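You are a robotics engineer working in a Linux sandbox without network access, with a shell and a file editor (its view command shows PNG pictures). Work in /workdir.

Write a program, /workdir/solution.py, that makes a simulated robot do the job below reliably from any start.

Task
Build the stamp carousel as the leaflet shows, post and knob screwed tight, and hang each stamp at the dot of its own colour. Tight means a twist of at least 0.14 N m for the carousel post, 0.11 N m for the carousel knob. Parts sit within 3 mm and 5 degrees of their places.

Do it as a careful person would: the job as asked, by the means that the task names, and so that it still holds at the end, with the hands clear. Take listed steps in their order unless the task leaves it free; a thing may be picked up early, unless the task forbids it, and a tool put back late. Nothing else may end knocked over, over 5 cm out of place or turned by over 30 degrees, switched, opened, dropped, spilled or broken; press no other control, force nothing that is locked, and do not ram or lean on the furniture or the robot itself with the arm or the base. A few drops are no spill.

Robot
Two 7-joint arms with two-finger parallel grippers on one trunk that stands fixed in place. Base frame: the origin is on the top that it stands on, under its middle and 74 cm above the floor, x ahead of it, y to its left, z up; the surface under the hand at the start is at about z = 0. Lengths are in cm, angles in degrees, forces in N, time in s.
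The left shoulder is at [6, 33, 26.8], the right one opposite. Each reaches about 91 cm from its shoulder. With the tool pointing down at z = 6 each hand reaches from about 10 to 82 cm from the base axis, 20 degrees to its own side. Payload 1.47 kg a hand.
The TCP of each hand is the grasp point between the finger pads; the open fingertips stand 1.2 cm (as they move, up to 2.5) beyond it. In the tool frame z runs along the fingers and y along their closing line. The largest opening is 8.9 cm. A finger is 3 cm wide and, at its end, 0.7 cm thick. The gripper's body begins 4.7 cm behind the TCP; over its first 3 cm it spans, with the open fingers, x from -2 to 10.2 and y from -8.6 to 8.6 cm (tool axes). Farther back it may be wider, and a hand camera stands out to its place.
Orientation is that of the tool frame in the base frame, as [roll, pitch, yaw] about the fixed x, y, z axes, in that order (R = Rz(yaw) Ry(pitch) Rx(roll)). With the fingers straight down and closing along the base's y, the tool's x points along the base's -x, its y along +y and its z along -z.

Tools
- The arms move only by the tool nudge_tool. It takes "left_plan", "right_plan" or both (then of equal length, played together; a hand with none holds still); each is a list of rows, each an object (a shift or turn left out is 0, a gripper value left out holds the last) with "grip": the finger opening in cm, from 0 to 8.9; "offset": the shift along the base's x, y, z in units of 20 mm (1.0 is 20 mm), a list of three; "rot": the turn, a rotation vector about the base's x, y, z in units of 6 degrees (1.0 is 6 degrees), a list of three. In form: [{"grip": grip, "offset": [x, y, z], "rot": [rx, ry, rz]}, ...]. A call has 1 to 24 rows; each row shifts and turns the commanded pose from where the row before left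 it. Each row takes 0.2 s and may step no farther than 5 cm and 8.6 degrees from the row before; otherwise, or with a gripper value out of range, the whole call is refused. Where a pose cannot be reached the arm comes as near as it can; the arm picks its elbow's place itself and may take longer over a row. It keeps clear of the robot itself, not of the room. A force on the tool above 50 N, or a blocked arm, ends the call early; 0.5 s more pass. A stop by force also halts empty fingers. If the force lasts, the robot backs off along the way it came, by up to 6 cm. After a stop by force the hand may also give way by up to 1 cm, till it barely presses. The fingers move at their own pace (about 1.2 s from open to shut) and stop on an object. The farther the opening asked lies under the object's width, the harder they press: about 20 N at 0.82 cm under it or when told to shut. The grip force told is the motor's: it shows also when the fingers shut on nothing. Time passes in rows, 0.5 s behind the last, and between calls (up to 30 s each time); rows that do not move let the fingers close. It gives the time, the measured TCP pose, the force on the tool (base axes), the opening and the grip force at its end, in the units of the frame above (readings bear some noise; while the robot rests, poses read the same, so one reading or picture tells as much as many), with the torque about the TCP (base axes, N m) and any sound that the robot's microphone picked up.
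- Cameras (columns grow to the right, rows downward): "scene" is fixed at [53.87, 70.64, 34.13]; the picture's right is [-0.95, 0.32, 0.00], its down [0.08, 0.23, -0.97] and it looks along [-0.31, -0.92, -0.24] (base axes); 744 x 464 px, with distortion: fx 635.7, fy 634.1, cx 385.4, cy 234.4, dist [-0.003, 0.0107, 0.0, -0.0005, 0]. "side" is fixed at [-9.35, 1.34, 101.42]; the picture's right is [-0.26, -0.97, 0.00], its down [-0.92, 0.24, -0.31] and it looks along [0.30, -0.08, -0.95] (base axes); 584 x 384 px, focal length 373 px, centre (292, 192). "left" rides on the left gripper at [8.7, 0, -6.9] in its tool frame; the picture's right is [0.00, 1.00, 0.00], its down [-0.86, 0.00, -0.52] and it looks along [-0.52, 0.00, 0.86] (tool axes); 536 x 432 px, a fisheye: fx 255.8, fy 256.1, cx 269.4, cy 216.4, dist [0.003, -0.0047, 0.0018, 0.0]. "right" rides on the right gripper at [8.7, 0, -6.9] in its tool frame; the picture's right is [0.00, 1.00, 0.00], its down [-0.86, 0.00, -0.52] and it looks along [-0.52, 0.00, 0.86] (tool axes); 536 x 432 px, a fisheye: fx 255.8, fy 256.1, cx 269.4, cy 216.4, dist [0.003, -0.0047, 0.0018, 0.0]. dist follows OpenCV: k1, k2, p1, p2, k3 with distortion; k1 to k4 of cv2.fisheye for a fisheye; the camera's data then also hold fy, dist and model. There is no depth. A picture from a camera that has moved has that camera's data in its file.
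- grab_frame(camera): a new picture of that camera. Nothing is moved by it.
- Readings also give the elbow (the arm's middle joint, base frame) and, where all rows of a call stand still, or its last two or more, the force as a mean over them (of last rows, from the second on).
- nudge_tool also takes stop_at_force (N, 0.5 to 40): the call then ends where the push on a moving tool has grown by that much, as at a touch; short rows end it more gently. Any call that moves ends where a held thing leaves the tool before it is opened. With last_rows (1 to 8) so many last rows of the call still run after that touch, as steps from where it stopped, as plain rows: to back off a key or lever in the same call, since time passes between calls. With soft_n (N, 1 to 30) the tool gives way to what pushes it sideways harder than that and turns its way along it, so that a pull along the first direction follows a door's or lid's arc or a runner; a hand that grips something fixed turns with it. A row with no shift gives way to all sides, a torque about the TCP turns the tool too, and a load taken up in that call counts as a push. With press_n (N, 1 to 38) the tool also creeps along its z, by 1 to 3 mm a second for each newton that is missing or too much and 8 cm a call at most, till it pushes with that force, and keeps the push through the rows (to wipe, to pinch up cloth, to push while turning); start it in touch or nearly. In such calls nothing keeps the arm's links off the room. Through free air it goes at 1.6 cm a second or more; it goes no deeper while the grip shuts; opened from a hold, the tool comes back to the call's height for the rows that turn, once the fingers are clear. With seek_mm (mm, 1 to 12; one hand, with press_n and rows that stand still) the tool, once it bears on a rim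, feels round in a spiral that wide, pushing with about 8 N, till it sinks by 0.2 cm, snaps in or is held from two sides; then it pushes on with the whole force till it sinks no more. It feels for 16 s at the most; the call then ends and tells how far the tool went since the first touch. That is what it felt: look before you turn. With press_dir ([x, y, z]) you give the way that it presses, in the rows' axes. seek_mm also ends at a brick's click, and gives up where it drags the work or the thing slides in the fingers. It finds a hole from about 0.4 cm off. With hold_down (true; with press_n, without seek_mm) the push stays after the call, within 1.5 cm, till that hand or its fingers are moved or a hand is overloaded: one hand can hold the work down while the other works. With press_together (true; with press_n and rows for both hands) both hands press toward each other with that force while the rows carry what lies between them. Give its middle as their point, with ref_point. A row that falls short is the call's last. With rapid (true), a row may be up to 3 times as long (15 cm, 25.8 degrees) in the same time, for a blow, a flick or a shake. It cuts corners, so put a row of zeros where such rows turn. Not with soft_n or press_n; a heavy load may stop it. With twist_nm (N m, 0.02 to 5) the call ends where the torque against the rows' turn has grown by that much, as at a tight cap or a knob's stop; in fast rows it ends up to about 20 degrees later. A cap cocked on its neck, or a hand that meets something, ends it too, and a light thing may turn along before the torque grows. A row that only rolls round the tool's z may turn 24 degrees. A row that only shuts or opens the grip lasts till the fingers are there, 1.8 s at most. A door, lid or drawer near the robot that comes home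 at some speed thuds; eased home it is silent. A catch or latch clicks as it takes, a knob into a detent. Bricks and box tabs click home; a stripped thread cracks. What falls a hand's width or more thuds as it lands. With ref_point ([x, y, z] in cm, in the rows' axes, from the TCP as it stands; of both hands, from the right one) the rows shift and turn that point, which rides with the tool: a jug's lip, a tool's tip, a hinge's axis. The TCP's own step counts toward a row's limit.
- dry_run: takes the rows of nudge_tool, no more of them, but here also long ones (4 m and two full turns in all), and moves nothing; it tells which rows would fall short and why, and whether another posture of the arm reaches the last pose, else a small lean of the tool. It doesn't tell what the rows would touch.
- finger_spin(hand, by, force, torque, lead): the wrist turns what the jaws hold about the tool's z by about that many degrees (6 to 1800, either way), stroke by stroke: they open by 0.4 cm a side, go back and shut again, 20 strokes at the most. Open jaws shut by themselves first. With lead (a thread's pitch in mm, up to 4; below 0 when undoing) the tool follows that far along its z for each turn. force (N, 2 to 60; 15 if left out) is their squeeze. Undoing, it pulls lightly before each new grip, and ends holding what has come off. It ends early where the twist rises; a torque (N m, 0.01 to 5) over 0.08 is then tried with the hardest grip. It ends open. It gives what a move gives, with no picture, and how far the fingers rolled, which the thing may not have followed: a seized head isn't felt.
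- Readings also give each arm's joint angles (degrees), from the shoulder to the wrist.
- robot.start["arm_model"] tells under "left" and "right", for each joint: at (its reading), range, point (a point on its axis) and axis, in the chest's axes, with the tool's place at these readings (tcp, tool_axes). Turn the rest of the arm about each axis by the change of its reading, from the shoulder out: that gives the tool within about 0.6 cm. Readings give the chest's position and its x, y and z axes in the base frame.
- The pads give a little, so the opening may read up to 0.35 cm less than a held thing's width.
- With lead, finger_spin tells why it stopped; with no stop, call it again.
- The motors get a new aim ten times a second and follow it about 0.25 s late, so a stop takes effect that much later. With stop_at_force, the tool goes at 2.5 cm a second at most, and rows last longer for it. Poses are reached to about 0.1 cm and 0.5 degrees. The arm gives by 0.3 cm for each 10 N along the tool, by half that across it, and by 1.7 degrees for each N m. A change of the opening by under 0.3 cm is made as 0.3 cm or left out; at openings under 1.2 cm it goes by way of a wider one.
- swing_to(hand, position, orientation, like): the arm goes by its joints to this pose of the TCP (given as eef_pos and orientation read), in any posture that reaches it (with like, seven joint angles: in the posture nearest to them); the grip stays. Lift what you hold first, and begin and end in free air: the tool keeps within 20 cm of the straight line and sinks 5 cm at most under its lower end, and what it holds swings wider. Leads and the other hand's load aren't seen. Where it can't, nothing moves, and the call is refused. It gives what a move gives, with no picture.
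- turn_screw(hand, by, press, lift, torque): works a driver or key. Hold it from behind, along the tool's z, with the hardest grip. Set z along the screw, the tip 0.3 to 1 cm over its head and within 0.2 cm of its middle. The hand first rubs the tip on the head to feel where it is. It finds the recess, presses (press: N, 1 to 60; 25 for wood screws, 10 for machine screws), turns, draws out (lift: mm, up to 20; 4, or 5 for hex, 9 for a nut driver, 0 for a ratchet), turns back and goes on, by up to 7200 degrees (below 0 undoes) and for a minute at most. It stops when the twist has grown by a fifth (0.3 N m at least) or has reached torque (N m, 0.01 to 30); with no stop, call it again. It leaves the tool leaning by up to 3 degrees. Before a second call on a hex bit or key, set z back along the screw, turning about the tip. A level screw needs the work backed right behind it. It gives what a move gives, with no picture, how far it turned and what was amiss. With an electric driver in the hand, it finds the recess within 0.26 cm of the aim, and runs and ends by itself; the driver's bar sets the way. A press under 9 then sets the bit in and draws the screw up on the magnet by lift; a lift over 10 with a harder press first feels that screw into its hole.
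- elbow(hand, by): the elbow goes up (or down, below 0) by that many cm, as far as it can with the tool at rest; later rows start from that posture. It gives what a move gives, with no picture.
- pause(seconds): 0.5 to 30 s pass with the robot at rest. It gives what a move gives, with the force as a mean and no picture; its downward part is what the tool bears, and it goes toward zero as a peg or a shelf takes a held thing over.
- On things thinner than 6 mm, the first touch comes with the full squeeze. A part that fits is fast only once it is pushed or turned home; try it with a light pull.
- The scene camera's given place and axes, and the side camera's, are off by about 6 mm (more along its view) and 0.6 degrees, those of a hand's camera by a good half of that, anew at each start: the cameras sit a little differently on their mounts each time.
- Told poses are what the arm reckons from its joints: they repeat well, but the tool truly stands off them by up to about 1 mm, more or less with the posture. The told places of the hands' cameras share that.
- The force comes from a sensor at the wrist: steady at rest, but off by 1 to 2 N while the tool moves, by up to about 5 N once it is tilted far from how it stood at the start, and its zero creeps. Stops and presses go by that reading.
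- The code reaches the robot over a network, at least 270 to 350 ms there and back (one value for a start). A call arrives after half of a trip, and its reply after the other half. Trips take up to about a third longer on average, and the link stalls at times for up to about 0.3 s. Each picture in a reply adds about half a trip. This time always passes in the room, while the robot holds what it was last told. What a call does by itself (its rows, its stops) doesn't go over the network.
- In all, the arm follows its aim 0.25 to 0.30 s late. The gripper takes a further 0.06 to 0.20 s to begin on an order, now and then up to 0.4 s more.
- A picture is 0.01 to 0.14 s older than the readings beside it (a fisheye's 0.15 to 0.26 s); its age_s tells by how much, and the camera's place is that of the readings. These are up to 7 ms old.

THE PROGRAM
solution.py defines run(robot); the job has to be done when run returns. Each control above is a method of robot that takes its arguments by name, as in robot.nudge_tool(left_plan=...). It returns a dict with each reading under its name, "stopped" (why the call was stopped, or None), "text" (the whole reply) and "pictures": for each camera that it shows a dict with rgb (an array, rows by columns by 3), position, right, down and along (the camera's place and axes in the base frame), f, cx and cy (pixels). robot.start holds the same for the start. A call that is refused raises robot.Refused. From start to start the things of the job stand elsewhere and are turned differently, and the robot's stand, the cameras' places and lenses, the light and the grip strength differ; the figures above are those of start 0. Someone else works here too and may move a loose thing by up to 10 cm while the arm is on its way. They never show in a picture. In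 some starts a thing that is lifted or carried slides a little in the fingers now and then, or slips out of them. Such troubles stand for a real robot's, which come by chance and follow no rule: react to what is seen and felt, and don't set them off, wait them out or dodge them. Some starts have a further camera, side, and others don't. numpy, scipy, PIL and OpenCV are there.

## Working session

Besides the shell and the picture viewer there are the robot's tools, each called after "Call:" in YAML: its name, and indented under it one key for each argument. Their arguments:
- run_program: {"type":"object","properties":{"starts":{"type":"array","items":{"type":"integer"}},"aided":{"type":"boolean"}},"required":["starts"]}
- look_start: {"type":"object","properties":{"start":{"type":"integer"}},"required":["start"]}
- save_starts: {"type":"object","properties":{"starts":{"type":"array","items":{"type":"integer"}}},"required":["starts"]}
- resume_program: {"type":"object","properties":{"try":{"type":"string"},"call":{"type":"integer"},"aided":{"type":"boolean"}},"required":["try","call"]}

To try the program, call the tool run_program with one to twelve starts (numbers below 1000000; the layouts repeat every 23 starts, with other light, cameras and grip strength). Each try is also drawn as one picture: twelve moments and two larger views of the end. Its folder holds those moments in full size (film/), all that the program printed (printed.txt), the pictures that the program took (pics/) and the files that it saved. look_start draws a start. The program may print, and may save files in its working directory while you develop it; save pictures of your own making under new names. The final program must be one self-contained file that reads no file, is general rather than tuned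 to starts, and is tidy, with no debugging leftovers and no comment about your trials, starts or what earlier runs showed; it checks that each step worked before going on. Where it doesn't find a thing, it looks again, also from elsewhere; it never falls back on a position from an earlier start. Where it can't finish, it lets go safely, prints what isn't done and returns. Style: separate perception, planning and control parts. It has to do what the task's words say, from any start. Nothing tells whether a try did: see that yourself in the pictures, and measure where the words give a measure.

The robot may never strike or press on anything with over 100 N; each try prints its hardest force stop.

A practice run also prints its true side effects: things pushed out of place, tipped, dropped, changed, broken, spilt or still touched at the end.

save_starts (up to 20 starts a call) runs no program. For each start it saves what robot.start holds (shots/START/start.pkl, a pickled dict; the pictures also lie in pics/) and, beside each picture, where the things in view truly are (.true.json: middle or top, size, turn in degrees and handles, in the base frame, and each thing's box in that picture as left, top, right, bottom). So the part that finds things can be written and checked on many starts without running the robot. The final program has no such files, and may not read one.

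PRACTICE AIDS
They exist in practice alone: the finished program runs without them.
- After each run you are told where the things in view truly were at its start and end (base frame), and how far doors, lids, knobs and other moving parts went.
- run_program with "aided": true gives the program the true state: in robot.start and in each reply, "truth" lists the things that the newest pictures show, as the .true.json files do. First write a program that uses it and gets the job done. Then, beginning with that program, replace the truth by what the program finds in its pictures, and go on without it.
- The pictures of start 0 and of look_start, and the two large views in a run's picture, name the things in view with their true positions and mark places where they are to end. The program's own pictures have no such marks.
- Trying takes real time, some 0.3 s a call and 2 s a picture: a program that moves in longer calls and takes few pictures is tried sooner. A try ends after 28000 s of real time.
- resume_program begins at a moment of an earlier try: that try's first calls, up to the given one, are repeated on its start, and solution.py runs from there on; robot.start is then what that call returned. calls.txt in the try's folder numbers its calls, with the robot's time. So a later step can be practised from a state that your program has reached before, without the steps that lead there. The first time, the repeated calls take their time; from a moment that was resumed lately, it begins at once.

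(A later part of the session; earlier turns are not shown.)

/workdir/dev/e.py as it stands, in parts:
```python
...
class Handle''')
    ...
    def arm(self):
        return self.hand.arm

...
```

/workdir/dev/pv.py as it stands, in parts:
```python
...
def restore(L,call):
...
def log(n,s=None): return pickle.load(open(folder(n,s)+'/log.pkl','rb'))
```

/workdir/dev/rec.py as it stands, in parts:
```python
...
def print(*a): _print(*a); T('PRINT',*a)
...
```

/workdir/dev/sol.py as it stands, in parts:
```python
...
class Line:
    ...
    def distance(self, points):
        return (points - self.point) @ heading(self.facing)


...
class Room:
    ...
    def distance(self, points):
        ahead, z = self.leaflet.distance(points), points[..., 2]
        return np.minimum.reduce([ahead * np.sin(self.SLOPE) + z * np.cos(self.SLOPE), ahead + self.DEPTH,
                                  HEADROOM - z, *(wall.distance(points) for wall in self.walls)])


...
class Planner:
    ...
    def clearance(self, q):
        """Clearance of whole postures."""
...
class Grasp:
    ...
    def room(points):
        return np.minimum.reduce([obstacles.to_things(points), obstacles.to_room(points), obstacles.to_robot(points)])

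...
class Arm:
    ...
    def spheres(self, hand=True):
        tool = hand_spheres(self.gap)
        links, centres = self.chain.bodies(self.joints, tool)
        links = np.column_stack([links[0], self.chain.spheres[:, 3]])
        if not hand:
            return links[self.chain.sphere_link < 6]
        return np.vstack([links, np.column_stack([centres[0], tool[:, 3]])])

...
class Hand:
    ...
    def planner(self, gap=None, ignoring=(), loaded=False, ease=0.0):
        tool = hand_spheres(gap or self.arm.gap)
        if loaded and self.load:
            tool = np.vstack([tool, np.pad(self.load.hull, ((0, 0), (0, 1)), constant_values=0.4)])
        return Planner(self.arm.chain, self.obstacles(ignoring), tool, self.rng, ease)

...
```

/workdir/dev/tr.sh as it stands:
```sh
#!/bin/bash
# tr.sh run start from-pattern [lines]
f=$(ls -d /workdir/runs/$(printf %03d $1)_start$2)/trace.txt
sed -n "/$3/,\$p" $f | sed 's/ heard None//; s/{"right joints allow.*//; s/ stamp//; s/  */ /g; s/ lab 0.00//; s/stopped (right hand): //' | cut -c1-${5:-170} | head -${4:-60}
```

Call:
run_program:
  starts: [0,4,5,6,7,8]
  aided: true

```text
start 0: the program ran to its end; ended at 13052 s after 5847 calls; force stops 0; side effects: none; picture: runs/023_start0/film.png
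truly, at the start (base frame, cm): carousel foot middle [36.2, -13.7, 1.4], turned -167.0 degrees; spacer tube middle [50.0, -21.6, 3.1], turned 51.0 degrees; large fork disc middle [42.9, 8.7, 1.1], turned -83.0 degrees; black knob stamp middle [30.0, 7.7, 3.4], turned 59.0 degrees; yellow knob stamp middle [15.8, 18.9, 3.4], turned -64.0 degrees; blue knob stamp middle [35.1, -25.2, 3.4], turned -2.0 degrees; orange knob stamp middle [21.8, 1.6, 3.4], turned -119.0 degrees; white knob stamp middle [20.0, -36.1, 3.4], turned -61.0 degrees; green knob stamp middle [41.0, -28.3, 3.4], turned -12.0 degrees; purple knob stamp middle [21.3, -21.3, 3.4], turned -135.0 degrees; red knob stamp middle [29.3, 16.4, 3.4], turned 70.0 degrees; small fork disc middle [43.5, -39.8, 1.1], turned -89.0 degrees; pink knob stamp middle [27.0, -35.1, 3.1], turned 7.0 degrees; teal knob stamp middle [19.0, -4.3, 3.1], turned 63.0 degrees; brown knob stamp middle [27.7, -40.1, 3.1], turned -174.0 degrees; grey knob stamp middle [8.2, 1.1, 3.1], turned -20.0 degrees
truly, at the end (base frame, cm): carousel foot middle [36.2, -13.7, 1.4], turned -167.0 degrees; spacer tube middle [36.2, -13.7, 12.9], turned 51.0 degrees; large fork disc middle [36.1, -13.7, 8.7], turned -60.0 degrees; black knob stamp middle [30.3, -16.9, 6.7], turned -60.0 degrees; yellow knob stamp middle [34.4, -19.9, 6.7], turned -16.0 degrees; blue knob stamp middle [39.4, -19.3, 6.7], turned 29.0 degrees; orange knob stamp middle [42.3, -15.4, 6.7], turned 74.0 degrees; white knob stamp middle [41.8, -10.6, 6.7], turned 119.0 degrees; green knob stamp middle [37.8, -7.4, 6.7], turned 165.0 degrees; purple knob stamp middle [32.9, -8.0, 6.7], turned -151.0 degrees; red knob stamp middle [29.8, -12.0, 6.7], turned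 -106.0 degrees; small fork disc middle [36.2, -13.7, 17.1], turned -38.0 degrees; pink knob stamp middle [64.0, -42.9, 1.1], turned -13.0 degrees; teal knob stamp middle [33.5, -17.3, 15.4], turned -37.0 degrees; brown knob stamp middle [39.2, -10.1, 15.4], turned 139.0 degrees; grey knob stamp middle [32.6, -11.0, 15.4], turned -129.0 degrees
the pink stamp: the pink stamp is nowhere to be seen.
Trying to hang the teal stamp: the teal stamp is not on the carousel.
Trying to hang the teal stamp: the teal stamp is nowhere to be seen.
Trying to hang the teal stamp: the teal stamp is nowhere to be seen.
Trying to hang the teal stamp: the teal stamp is nowhere to be seen.
Trying to hang the teal stamp: the teal stamp is nowhere to be seen.
Trying to hang the teal stamp: the teal stamp is nowhere to be seen.
Trying to hang the teal stamp: the teal stamp is nowhere to be seen.
Trying to hang the teal stamp: the teal stamp is nowhere to be seen.
Trying to hang the pink stamp: the pink stamp is nowhere to be seen.
Trying to hang the pink stamp: the pink stamp is nowhere to be seen.
Trying to hang the pink stamp: the pink stamp is nowhere to be seen.
Trying to hang the pink stamp: the pink stamp is nowhere to be seen.
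Trying to hang the pink stamp: the pink stamp is nowhere to be seen.
Trying to hang the pink stamp: the pink stamp is nowhere to be seen.
Trying to hang the pink stamp: the pink stamp is nowhere to be seen.
Trying to hang the pink stamp: the pink stamp is nowhere to be seen.
Trying to hang the teal stamp: the teal stamp is nowhere to be seen.
Trying to hang the teal stamp: the teal stamp is nowhere to be seen.
Trying to hang the teal stamp: the teal stamp is nowhere to be seen.
Trying to hang the teal stamp: the teal stamp is nowhere to be seen.
Trying to hang the teal stamp: the teal stamp is nowhere to be seen.
Trying to hang the teal stamp: a swing ended early: stopped (right hand): the arm was blocked (upper arm on something outside); the commanded pose is now the measured one.
Trying to hang the teal stamp: the teal stamp is nowhere to be seen.
Trying to hang the teal stamp: the teal stamp is nowhere to be seen.
Trying to hang the pink stamp: the pink stamp is nowhere to be seen.
Trying to hang the pink stamp: the pink stamp is nowhere to be seen.
Trying to hang the pink stamp: the pink stamp is nowhere to be seen.
Trying to hang the pink stamp: the pink stamp is nowhere to be seen.
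Trying to hang the pink stamp: the pink stamp is nowhere to be seen.
Trying to hang the pink stamp: the pink stamp is nowhere to be seen.
Trying to hang the pink stamp: the pink stamp is nowhere to be seen.
Trying to hang the pink stamp: the pink stamp is nowhere to be seen.
Stopping: not all stamps would go to their places.
Not done: teal stamp not in place, pink stamp not in place.
cpu 3053 s, calls 5847

start 4: the program ran to its end; ended at 1624 s after 720 calls; force stops 0; side effects: none; picture: runs/023_start4/film.png
truly, at the start (base frame, cm): carousel foot middle [36.6, -21.4, 1.4], turned 12.0 degrees; spacer tube middle [17.5, -31.2, 3.1], turned 65.0 degrees; large fork disc middle [38.7, -0.2, 1.1], turned 179.0 degrees; black knob stamp middle [26.5, -1.7, 3.4], turned -72.0 degrees; yellow knob stamp middle [13.8, -0.6, 3.4], turned 74.0 degrees; blue knob stamp middle [26.9, -37.8, 3.4], turned -27.0 degrees; orange knob stamp middle [9.5, -13.8, 3.4], turned 153.0 degrees; white knob stamp middle [27.5, -57.3, 3.4], turned -77.0 degrees; green knob stamp middle [28.9, -44.1, 3.4], turned 163.0 degrees; purple knob stamp middle [15.2, -41.3, 3.4], turned -72.0 degrees; red knob stamp middle [24.4, 4.7, 3.4], turned -111.0 degrees; small fork disc middle [43.7, -36.9, 1.1], turned -92.0 degrees; pink knob stamp middle [26.9, -49.5, 3.1], turned -10.0 degrees; teal knob stamp middle [19.2, -13.9, 3.1], turned 159.0 degrees; brown knob stamp middle [42.0, -50.2, 3.1], turned -92.0 degrees; grey knob stamp middle [24.6, -10.5, 3.1], turned 115.0 degrees
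truly, at the end (base frame, cm): carousel foot middle [36.5, -21.4, 1.4], turned 12.0 degrees; spacer tube middle [36.5, -21.5, 12.9], turned 39.0 degrees; large fork disc middle [36.6, -21.4, 8.7], turned 134.0 degrees; black knob stamp middle [41.3, -16.9, 6.7], turned 134.0 degrees; yellow knob stamp middle [36.6, -14.9, 6.7], turned 180.0 degrees; blue knob stamp middle [32.1, -16.8, 6.7], turned -135.0 degrees; orange knob stamp middle [30.1, -21.3, 6.7], turned -91.0 degrees; white knob stamp middle [31.9, -26.0, 6.7], turned -44.0 degrees; green knob stamp middle [36.5, -28.1, 6.7], turned -1.0 degrees; purple knob stamp middle [41.1, -26.1, 6.7], turned 43.0 degrees; red knob stamp middle [43.1, -21.5, 6.7], turned 89.0 degrees; small fork disc middle [36.5, -21.5, 17.1], turned 140.0 degrees; pink knob stamp middle [39.4, -18.1, 15.4], turned 141.0 degrees; teal knob stamp middle [33.1, -18.7, 15.4], turned -129.0 degrees; brown knob stamp middle [33.7, -24.9, 15.4], turned -40.0 degrees; grey knob stamp middle [40.0, -24.3, 15.4], turned 50.0 degrees
Trying to hang the green stamp: the part slipped out of the fingers.
Trying to hang the green stamp: the arm has no free way there.
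Trying to hang the yellow stamp: the yellow stamp hangs off its place.
Trying to hang the yellow stamp: the arm has no free way there.
Trying to hang the yellow stamp: the yellow stamp or its place does not keep still.
Trying to hang the yellow stamp: the yellow stamp or its place does not keep still.
Trying to put the small disc on: the part slipped out of the fingers.
Trying to hang the pink stamp: the pink stamp or its place does not keep still.
The carousel is built and all stamps hang.
cpu 110 s, calls 720

start 5: the program ran to its end; ended at 163 s after 77 calls; force stops 0; side effects: none; picture: runs/023_start5/film.png
truly, at the start (base frame, cm): carousel foot middle [35.4, -10.0, 1.4], turned -102.0 degrees; spacer tube middle [46.0, -33.9, 3.1], turned -142.0 degrees; large fork disc middle [41.8, 10.8, 1.1], turned -95.0 degrees; black knob stamp middle [18.0, 3.6, 3.4], turned 9.0 degrees; yellow knob stamp middle [25.4, 11.1, 3.4], turned -150.0 degrees; blue knob stamp middle [22.7, -9.8, 3.4], turned -77.0 degrees; orange knob stamp middle [24.2, 0.9, 3.4], turned 177.0 degrees; white knob stamp middle [28.1, -44.0, 3.4], turned -156.0 degrees; green knob stamp middle [29.6, -27.6, 3.4], turned -94.0 degrees; purple knob stamp middle [22.2, -23.6, 3.4], turned -21.0 degrees; red knob stamp middle [19.2, 20.5, 3.4], turned 53.0 degrees; small fork disc middle [41.4, -24.8, 1.1], turned -90.0 degrees; pink knob stamp middle [28.6, -34.1, 3.1], turned -178.0 degrees; teal knob stamp middle [19.6, -4.3, 3.1], turned -16.0 degrees; brown knob stamp middle [22.5, -39.6, 3.1], turned -86.0 degrees; grey knob stamp middle [12.4, 7.1, 3.1], turned 162.0 degrees
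truly, at the end (base frame, cm): carousel foot middle [35.4, -10.0, 1.4], turned -102.0 degrees; spacer tube middle [46.0, -33.9, 3.1], turned -142.0 degrees; large fork disc middle [41.8, 10.8, 1.1], turned -95.0 degrees; black knob stamp middle [18.0, 3.6, 3.4], turned 9.0 degrees; yellow knob stamp middle [25.4, 11.1, 3.4], turned -150.0 degrees; blue knob stamp middle [22.7, -9.8, 3.4], turned -77.0 degrees; orange knob stamp middle [24.2, 0.9, 3.4], turned 177.0 degrees; white knob stamp middle [28.1, -44.0, 3.4], turned -156.0 degrees; green knob stamp middle [29.6, -27.6, 3.4], turned -94.0 degrees; purple knob stamp middle [22.2, -23.6, 3.4], turned -21.0 degrees; red knob stamp middle [19.2, 20.5, 3.4], turned 53.0 degrees; small fork disc middle [41.4, -24.8, 1.1], turned -90.0 degrees; pink knob stamp middle [28.6, -34.1, 3.1], turned -178.0 degrees; teal knob stamp middle [19.6, -4.3, 3.1], turned -16.0 degrees; brown knob stamp middle [22.5, -39.6, 3.1], turned -86.0 degrees; grey knob stamp middle [12.4, 7.1, 3.1], turned 162.0 degrees
Trying to put the post on: a move ended early: it fell short.
Trying to put the post on: a move ended early: it fell short.
Trying to put the post on: a move ended early: it fell short.
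Trying to put the post on: a move ended early: it fell short.
Trying to put the post on: a move ended early: it fell short.
Trying to put the post on: a move ended early: it fell short.
Trying to put the post on: a move ended early: it fell short.
Trying to put the post on: a move ended early: it fell short.
Stopping: could not put the post on.
Not done: post not in place, large disc not in place, spacer not in place, small disc not in place, knob not in place, blue stamp not in place, orange stamp not in place, white stamp not in place, green stamp not in place, purple stamp not in place, red stamp not in place, black stamp not in place, yellow stamp not in place, teal stamp not in place, brown stamp not in place, grey stamp not in place, pink stamp not in place, post not tight, knob not tight.
cpu 35 s, calls 77

start 6: the program ran to its end; ended at 12002 s after 5544 calls; force stops 0; side effects: none; picture: runs/023_start6/film.png
truly, at the start (base frame, cm): carousel foot middle [25.7, -4.2, 1.4], turned -70.0 degrees; spacer tube middle [38.3, 1.0, 3.1], turned -80.0 degrees; large fork disc middle [36.9, 16.8, 1.1], turned 3.0 degrees; black knob stamp middle [19.8, 8.0, 3.4], turned -85.0 degrees; yellow knob stamp middle [8.6, 17.7, 3.4], turned 81.0 degrees; blue knob stamp middle [24.0, -17.1, 3.4], turned 37.0 degrees; orange knob stamp middle [10.9, 6.1, 3.4], turned -47.0 degrees; white knob stamp middle [26.6, -39.6, 3.4], turned -179.0 degrees; green knob stamp middle [39.2, -11.5, 3.4], turned -100.0 degrees; purple knob stamp middle [8.6, -13.1, 3.4], turned -140.0 degrees; red knob stamp middle [16.5, 22.8, 3.4], turned 92.0 degrees; small fork disc middle [43.1, -24.2, 1.1], turned -36.0 degrees; pink knob stamp middle [27.7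, -25.3, 3.1], turned -120.0 degrees; teal knob stamp middle [25.4, 7.4, 3.1], turned -88.0 degrees; brown knob stamp middle [13.7, -27.8, 3.1], turned -85.0 degrees; grey knob stamp middle [16.4, 17.1, 3.1], turned -113.0 degrees
truly, at the end (base frame, cm): carousel foot middle [25.7, -4.2, 1.4], turned -70.0 degrees; spacer tube middle [25.7, -4.3, 12.9], turned -103.0 degrees; large fork disc middle [25.7, -4.3, 8.7], turned 54.0 degrees; black knob stamp middle [30.8, -8.1, 6.7], turned 52.0 degrees; yellow knob stamp middle [32.0, -3.2, 6.7], turned 99.0 degrees; blue knob stamp middle [29.4, 1.0, 6.7], turned 141.0 degrees; orange knob stamp middle [24.5, 2.1, 6.7], turned -171.0 degrees; white knob stamp middle [20.4, -0.6, 6.7], turned -126.0 degrees; green knob stamp middle [19.2, -5.3, 6.7], turned -82.0 degrees; purple knob stamp middle [21.7, -9.6, 6.7], turned -36.0 degrees; red knob stamp middle [26.6, -10.6, 6.7], turned 10.0 degrees; small fork disc middle [25.7, -4.3, 17.1], turned 59.0 degrees; pink knob stamp middle [29.5, -6.5, 15.4], turned 58.0 degrees; teal knob stamp middle [21.9, -1.8, 15.4], turned -122.0 degrees; brown knob stamp middle [15.5, -32.8, 1.4], turned 103.0 degrees; grey knob stamp middle [23.4, -8.2, 15.4], turned -32.0 degrees
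tamp: the brown stamp is nowhere to be seen.
Trying to hang the teal stamp: the teal stamp is nowhere to be seen.
Trying to hang the teal stamp: the teal stamp is nowhere to be seen.
Trying to hang the teal stamp: the teal stamp is nowhere to be seen.
Trying to hang the teal stamp: the teal stamp is nowhere to be seen.
Trying to hang the teal stamp: the teal stamp is nowhere to be seen.
Trying to hang the teal stamp: the teal stamp is nowhere to be seen.
Trying to hang the teal stamp: the teal stamp is nowhere to be seen.
Trying to hang the teal stamp: the teal stamp is nowhere to be seen.
Trying to hang the brown stamp: the brown stamp is nowhere to be seen.
Trying to hang the brown stamp: the brown stamp is nowhere to be seen.
Trying to hang the brown stamp: the brown stamp is nowhere to be seen.
Trying to hang the brown stamp: the brown stamp is nowhere to be seen.
Trying to hang the brown stamp: the brown stamp is nowhere to be seen.
Trying to hang the brown stamp: the brown stamp is nowhere to be seen.
Trying to hang the brown stamp: the brown stamp can't be moved to a free spot.
Trying to hang the brown stamp: the brown stamp can't be moved to a free spot.
Trying to hang the teal stamp: the teal stamp is nowhere to be seen.
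Trying to hang the teal stamp: the teal stamp is nowhere to be seen.
Trying to hang the teal stamp: the teal stamp is nowhere to be seen.
Trying to hang the teal stamp: the teal stamp is nowhere to be seen.
Trying to hang the teal stamp: the teal stamp is nowhere to be seen.
Trying to hang the teal stamp: the teal stamp is nowhere to be seen.
Trying to hang the teal stamp: the teal stamp is nowhere to be seen.
Trying to hang the teal stamp: the teal stamp is nowhere to be seen.
Trying to hang the brown stamp: the brown stamp can't be moved to a free spot.
Trying to hang the brown stamp: the brown stamp can't be moved to a free spot.
Trying to hang the brown stamp: the brown stamp can't be moved to a free spot.
Trying to hang the brown stamp: the brown stamp can't be moved to a free spot.
Trying to hang the brown stamp: the brown stamp can't be moved to a free spot.
Trying to hang the brown stamp: the brown stamp can't be moved to a free spot.
Trying to hang the brown stamp: the brown stamp can't be moved to a free spot.
Trying to hang the brown stamp: the brown stamp can't be moved to a free spot.
Stopping: not all stamps would go to their places.
Not done: teal stamp not in place, brown stamp not in place.
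cpu 3080 s, calls 5544

start 7: the program ran to its end; ended at 1915 s after 878 calls; force stops 0; side effects: none; picture: runs/023_start7/film.png
truly, at the start (base frame, cm): carousel foot middle [31.1, -24.7, 1.4], turned -91.0 degrees; spacer tube middle [21.1, -16.9, 3.1], turned 14.0 degrees; large fork disc middle [41.5, -4.0, 1.1], turned -93.0 degrees; black knob stamp middle [27.7, -1.8, 3.4], turned -116.0 degrees; yellow knob stamp middle [10.9, 0.5, 3.4], turned -98.0 degrees; blue knob stamp middle [30.4, -34.5, 3.4], turned -92.0 degrees; orange knob stamp middle [8.9, -21.4, 3.4], turned -154.0 degrees; white knob stamp middle [11.1, -45.5, 3.4], turned -83.0 degrees; green knob stamp middle [27.7, -46.4, 3.4], turned -84.0 degrees; purple knob stamp middle [21.7, -35.3, 3.4], turned 61.0 degrees; red knob stamp middle [19.3, -4.9, 3.4], turned -82.0 degrees; small fork disc middle [40.1, -43.5, 1.1], turned 1.0 degrees; pink knob stamp middle [25.5, -40.9, 3.1], turned 7.0 degrees; teal knob stamp middle [16.5, -15.0, 3.1], turned 31.0 degrees; brown knob stamp middle [21.0, -50.9, 3.1], turned -116.0 degrees; grey knob stamp middle [28.4, 4.4, 3.1], turned 40.0 degrees
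truly, at the end (base frame, cm): carousel foot middle [31.1, -24.7, 1.4], turned -93.0 degrees; spacer tube middle [31.1, -24.8, 12.9], turned 14.0 degrees; large fork disc middle [31.1, -24.7, 8.7], turned -122.0 degrees; black knob stamp middle [25.6, -21.4, 6.7], turned -121.0 degrees; yellow knob stamp middle [24.8, -26.3, 6.7], turned -77.0 degrees; blue knob stamp middle [27.8, -30.3, 6.7], turned -31.0 degrees; orange knob stamp middle [32.6, -31.2, 6.7], turned 14.0 degrees; white knob stamp middle [36.7, -28.1, 6.7], turned 58.0 degrees; green knob stamp middle [37.6, -23.2, 6.7], turned 103.0 degrees; purple knob stamp middle [34.6, -19.1, 6.7], turned 147.0 degrees; red knob stamp middle [29.6, -18.4, 6.7], turned -167.0 degrees; small fork disc middle [31.1, -24.7, 17.1], turned -121.0 degrees; pink knob stamp middle [27.2, -22.3, 15.4], turned -122.0 degrees; teal knob stamp middle [28.9, -28.5, 15.4], turned -32.0 degrees; brown knob stamp middle [34.9, -27.0, 15.4], turned 58.0 degrees; grey knob stamp middle [33.4, -20.9, 15.4], turned 148.0 degrees
Trying to make room round the foot: the arm has no free way there.
Trying to make room round the foot: the arm has no free way there.
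Trying to make room round the foot: the arm has no free way there.
Trying to make room round the foot: the arm has no free way there.
Trying to make room round the foot: the arm has no free way there.
Trying to make room round the foot: the arm has no free way there.
Trying to make room round the foot: the arm has no free way there.
Trying to hang the green stamp: the green stamp met something on its way in.
Trying to hang the green stamp: the green stamp met something on its way in.
Trying to hang the green stamp: the green stamp met something on its way in.
Trying to hang the green stamp: the arm has no free way there.
Trying to hang the green stamp: the green stamp hangs off its place.
Trying to hang the green stamp: the arm has no free way there.
Trying to hang the yellow stamp: the arm has no free way there.
Trying to hang the pink stamp: the pink stamp met something on its way in.
Trying to hang the pink stamp: the pink stamp met something on its way in.
Trying to hang the pink stamp: the pink stamp met something on its way in.
Trying to hang the pink stamp: the pink stamp met something on its way in.
Trying to hang the pink stamp: the pink stamp met something on its way in.
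Trying to hang the pink stamp: the pink stamp met something on its way in.
Trying to hang the pink stamp: the arm has no free way there.
Trying to hang the pink stamp: the pink stamp met something on its way in.
The carousel is built and all stamps hang.
cpu 112 s, calls 878

start 8: the program ran to its end; ended at 8323 s after 3763 calls; force stops 0; side effects: none; picture: runs/023_start8/film.png
truly, at the start (base frame, cm): carousel foot middle [33.4, -11.1, 1.4], turned -86.0 degrees; spacer tube middle [42.4, -8.1, 3.1], turned -37.0 degrees; large fork disc middle [40.9, 6.3, 1.1], turned -87.0 degrees; black knob stamp middle [22.2, 10.3, 3.4], turned -89.0 degrees; yellow knob stamp middle [18.8, 16.9, 3.4], turned -25.0 degrees; blue knob stamp middle [21.4, -15.1, 3.4], turned 145.0 degrees; orange knob stamp middle [16.8, -1.6, 3.4], turned -27.0 degrees; white knob stamp middle [14.3, -39.9, 3.4], turned 38.0 degrees; green knob stamp middle [27.5, -31.8, 3.4], turned -60.0 degrees; purple knob stamp middle [28.2, -24.0, 3.4], turned 170.0 degrees; red knob stamp middle [27.8, 13.4, 3.4], turned 169.0 degrees; small fork disc middle [42.4, -28.6, 1.1], turned -127.0 degrees; pink knob stamp middle [13.8, -24.0, 3.1], turned 51.0 degrees; teal knob stamp middle [23.7, 0.9, 3.1], turned -79.0 degrees; brown knob stamp middle [20.3, -41.5, 3.1], turned -90.0 degrees; grey knob stamp middle [10.7, 3.7, 3.1], turned 137.0 degrees
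truly, at the end (base frame, cm): carousel foot middle [32.9, -11.3, 1.4], turned -92.0 degrees; spacer tube middle [32.9, -11.3, 12.9], turned -40.0 degrees; large fork disc middle [32.9, -11.3, 8.7], turned 94.0 degrees; black knob stamp middle [39.3, -10.8, 6.7], turned 93.0 degrees; yellow knob stamp middle [37.2, -6.3, 6.7], turned 139.0 degrees; blue knob stamp middle [32.3, -4.9, 6.7], turned -176.0 degrees; orange knob stamp middle [27.9, -7.1, 6.7], turned -131.0 degrees; white knob stamp middle [26.4, -11.8, 6.7], turned -85.0 degrees; green knob stamp middle [28.6, -16.2, 6.7], turned -40.0 degrees; purple knob stamp middle [33.3, -18.0, 6.7], turned 4.0 degrees; red knob stamp middle [37.7, -15.6, 6.7], turned 50.0 degrees; small fork disc middle [32.9, -11.3, 17.1], turned 124.0 degrees; pink knob stamp middle [36.6, -8.9, 15.4], turned 122.0 degrees; teal knob stamp middle [29.3, -13.8, 15.4], turned -56.0 degrees; brown knob stamp middle [22.0, 6.1, 3.1], turned -45.0 degrees; grey knob stamp middle [35.4, -15.1, 15.4], turned 31.0 degrees
met something on its way in.
Trying to hang the teal stamp: the teal stamp is nowhere to be seen.
Trying to hang the teal stamp: the teal stamp is nowhere to be seen.
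Trying to hang the teal stamp: the teal stamp is nowhere to be seen.
Trying to hang the teal stamp: the teal stamp is nowhere to be seen.
Trying to hang the teal stamp: the teal stamp is nowhere to be seen.
Trying to hang the teal stamp: the teal stamp is nowhere to be seen.
Trying to hang the teal stamp: the teal stamp is nowhere to be seen.
Trying to hang the teal stamp: the teal stamp is nowhere to be seen.
Trying to hang the brown stamp: the brown stamp met something on its way in.
Trying to hang the brown stamp: the brown stamp met something on its way in.
Trying to hang the brown stamp: the brown stamp met something on its way in.
Trying to hang the brown stamp: the brown stamp met something on its way in.
Trying to hang the brown stamp: the brown stamp met something on its way in.
Trying to hang the brown stamp: the brown stamp met something on its way in.
Trying to hang the brown stamp: the brown stamp met something on its way in.
Trying to hang the brown stamp: the brown stamp met something on its way in.
Trying to hang the teal stamp: the teal stamp is nowhere to be seen.
Trying to hang the teal stamp: the teal stamp is nowhere to be seen.
Trying to hang the teal stamp: the teal stamp is nowhere to be seen.
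Trying to hang the teal stamp: the teal stamp is nowhere to be seen.
Trying to hang the teal stamp: the teal stamp is nowhere to be seen.
Trying to hang the teal stamp: the teal stamp is nowhere to be seen.
Trying to hang the teal stamp: the teal stamp is nowhere to be seen.
Trying to hang the teal stamp: the teal stamp is nowhere to be seen.
Trying to hang the brown stamp: the brown stamp met something on its way in.
Trying to hang the brown stamp: the brown stamp met something on its way in.
Trying to hang the brown stamp: the brown stamp met something on its way in.
Trying to hang the brown stamp: the brown stamp met something on its way in.
Trying to hang the brown stamp: the brown stamp met something on its way in.
Trying to hang the brown stamp: the brown stamp met something on its way in.
Trying to hang the brown stamp: the brown stamp met something on its way in.
Trying to hang the brown stamp: the brown stamp met something on its way in.
Stopping: not all stamps would go to their places.
Not done: teal stamp not in place, brown stamp not in place.
cpu 1645 s, calls 3763
```

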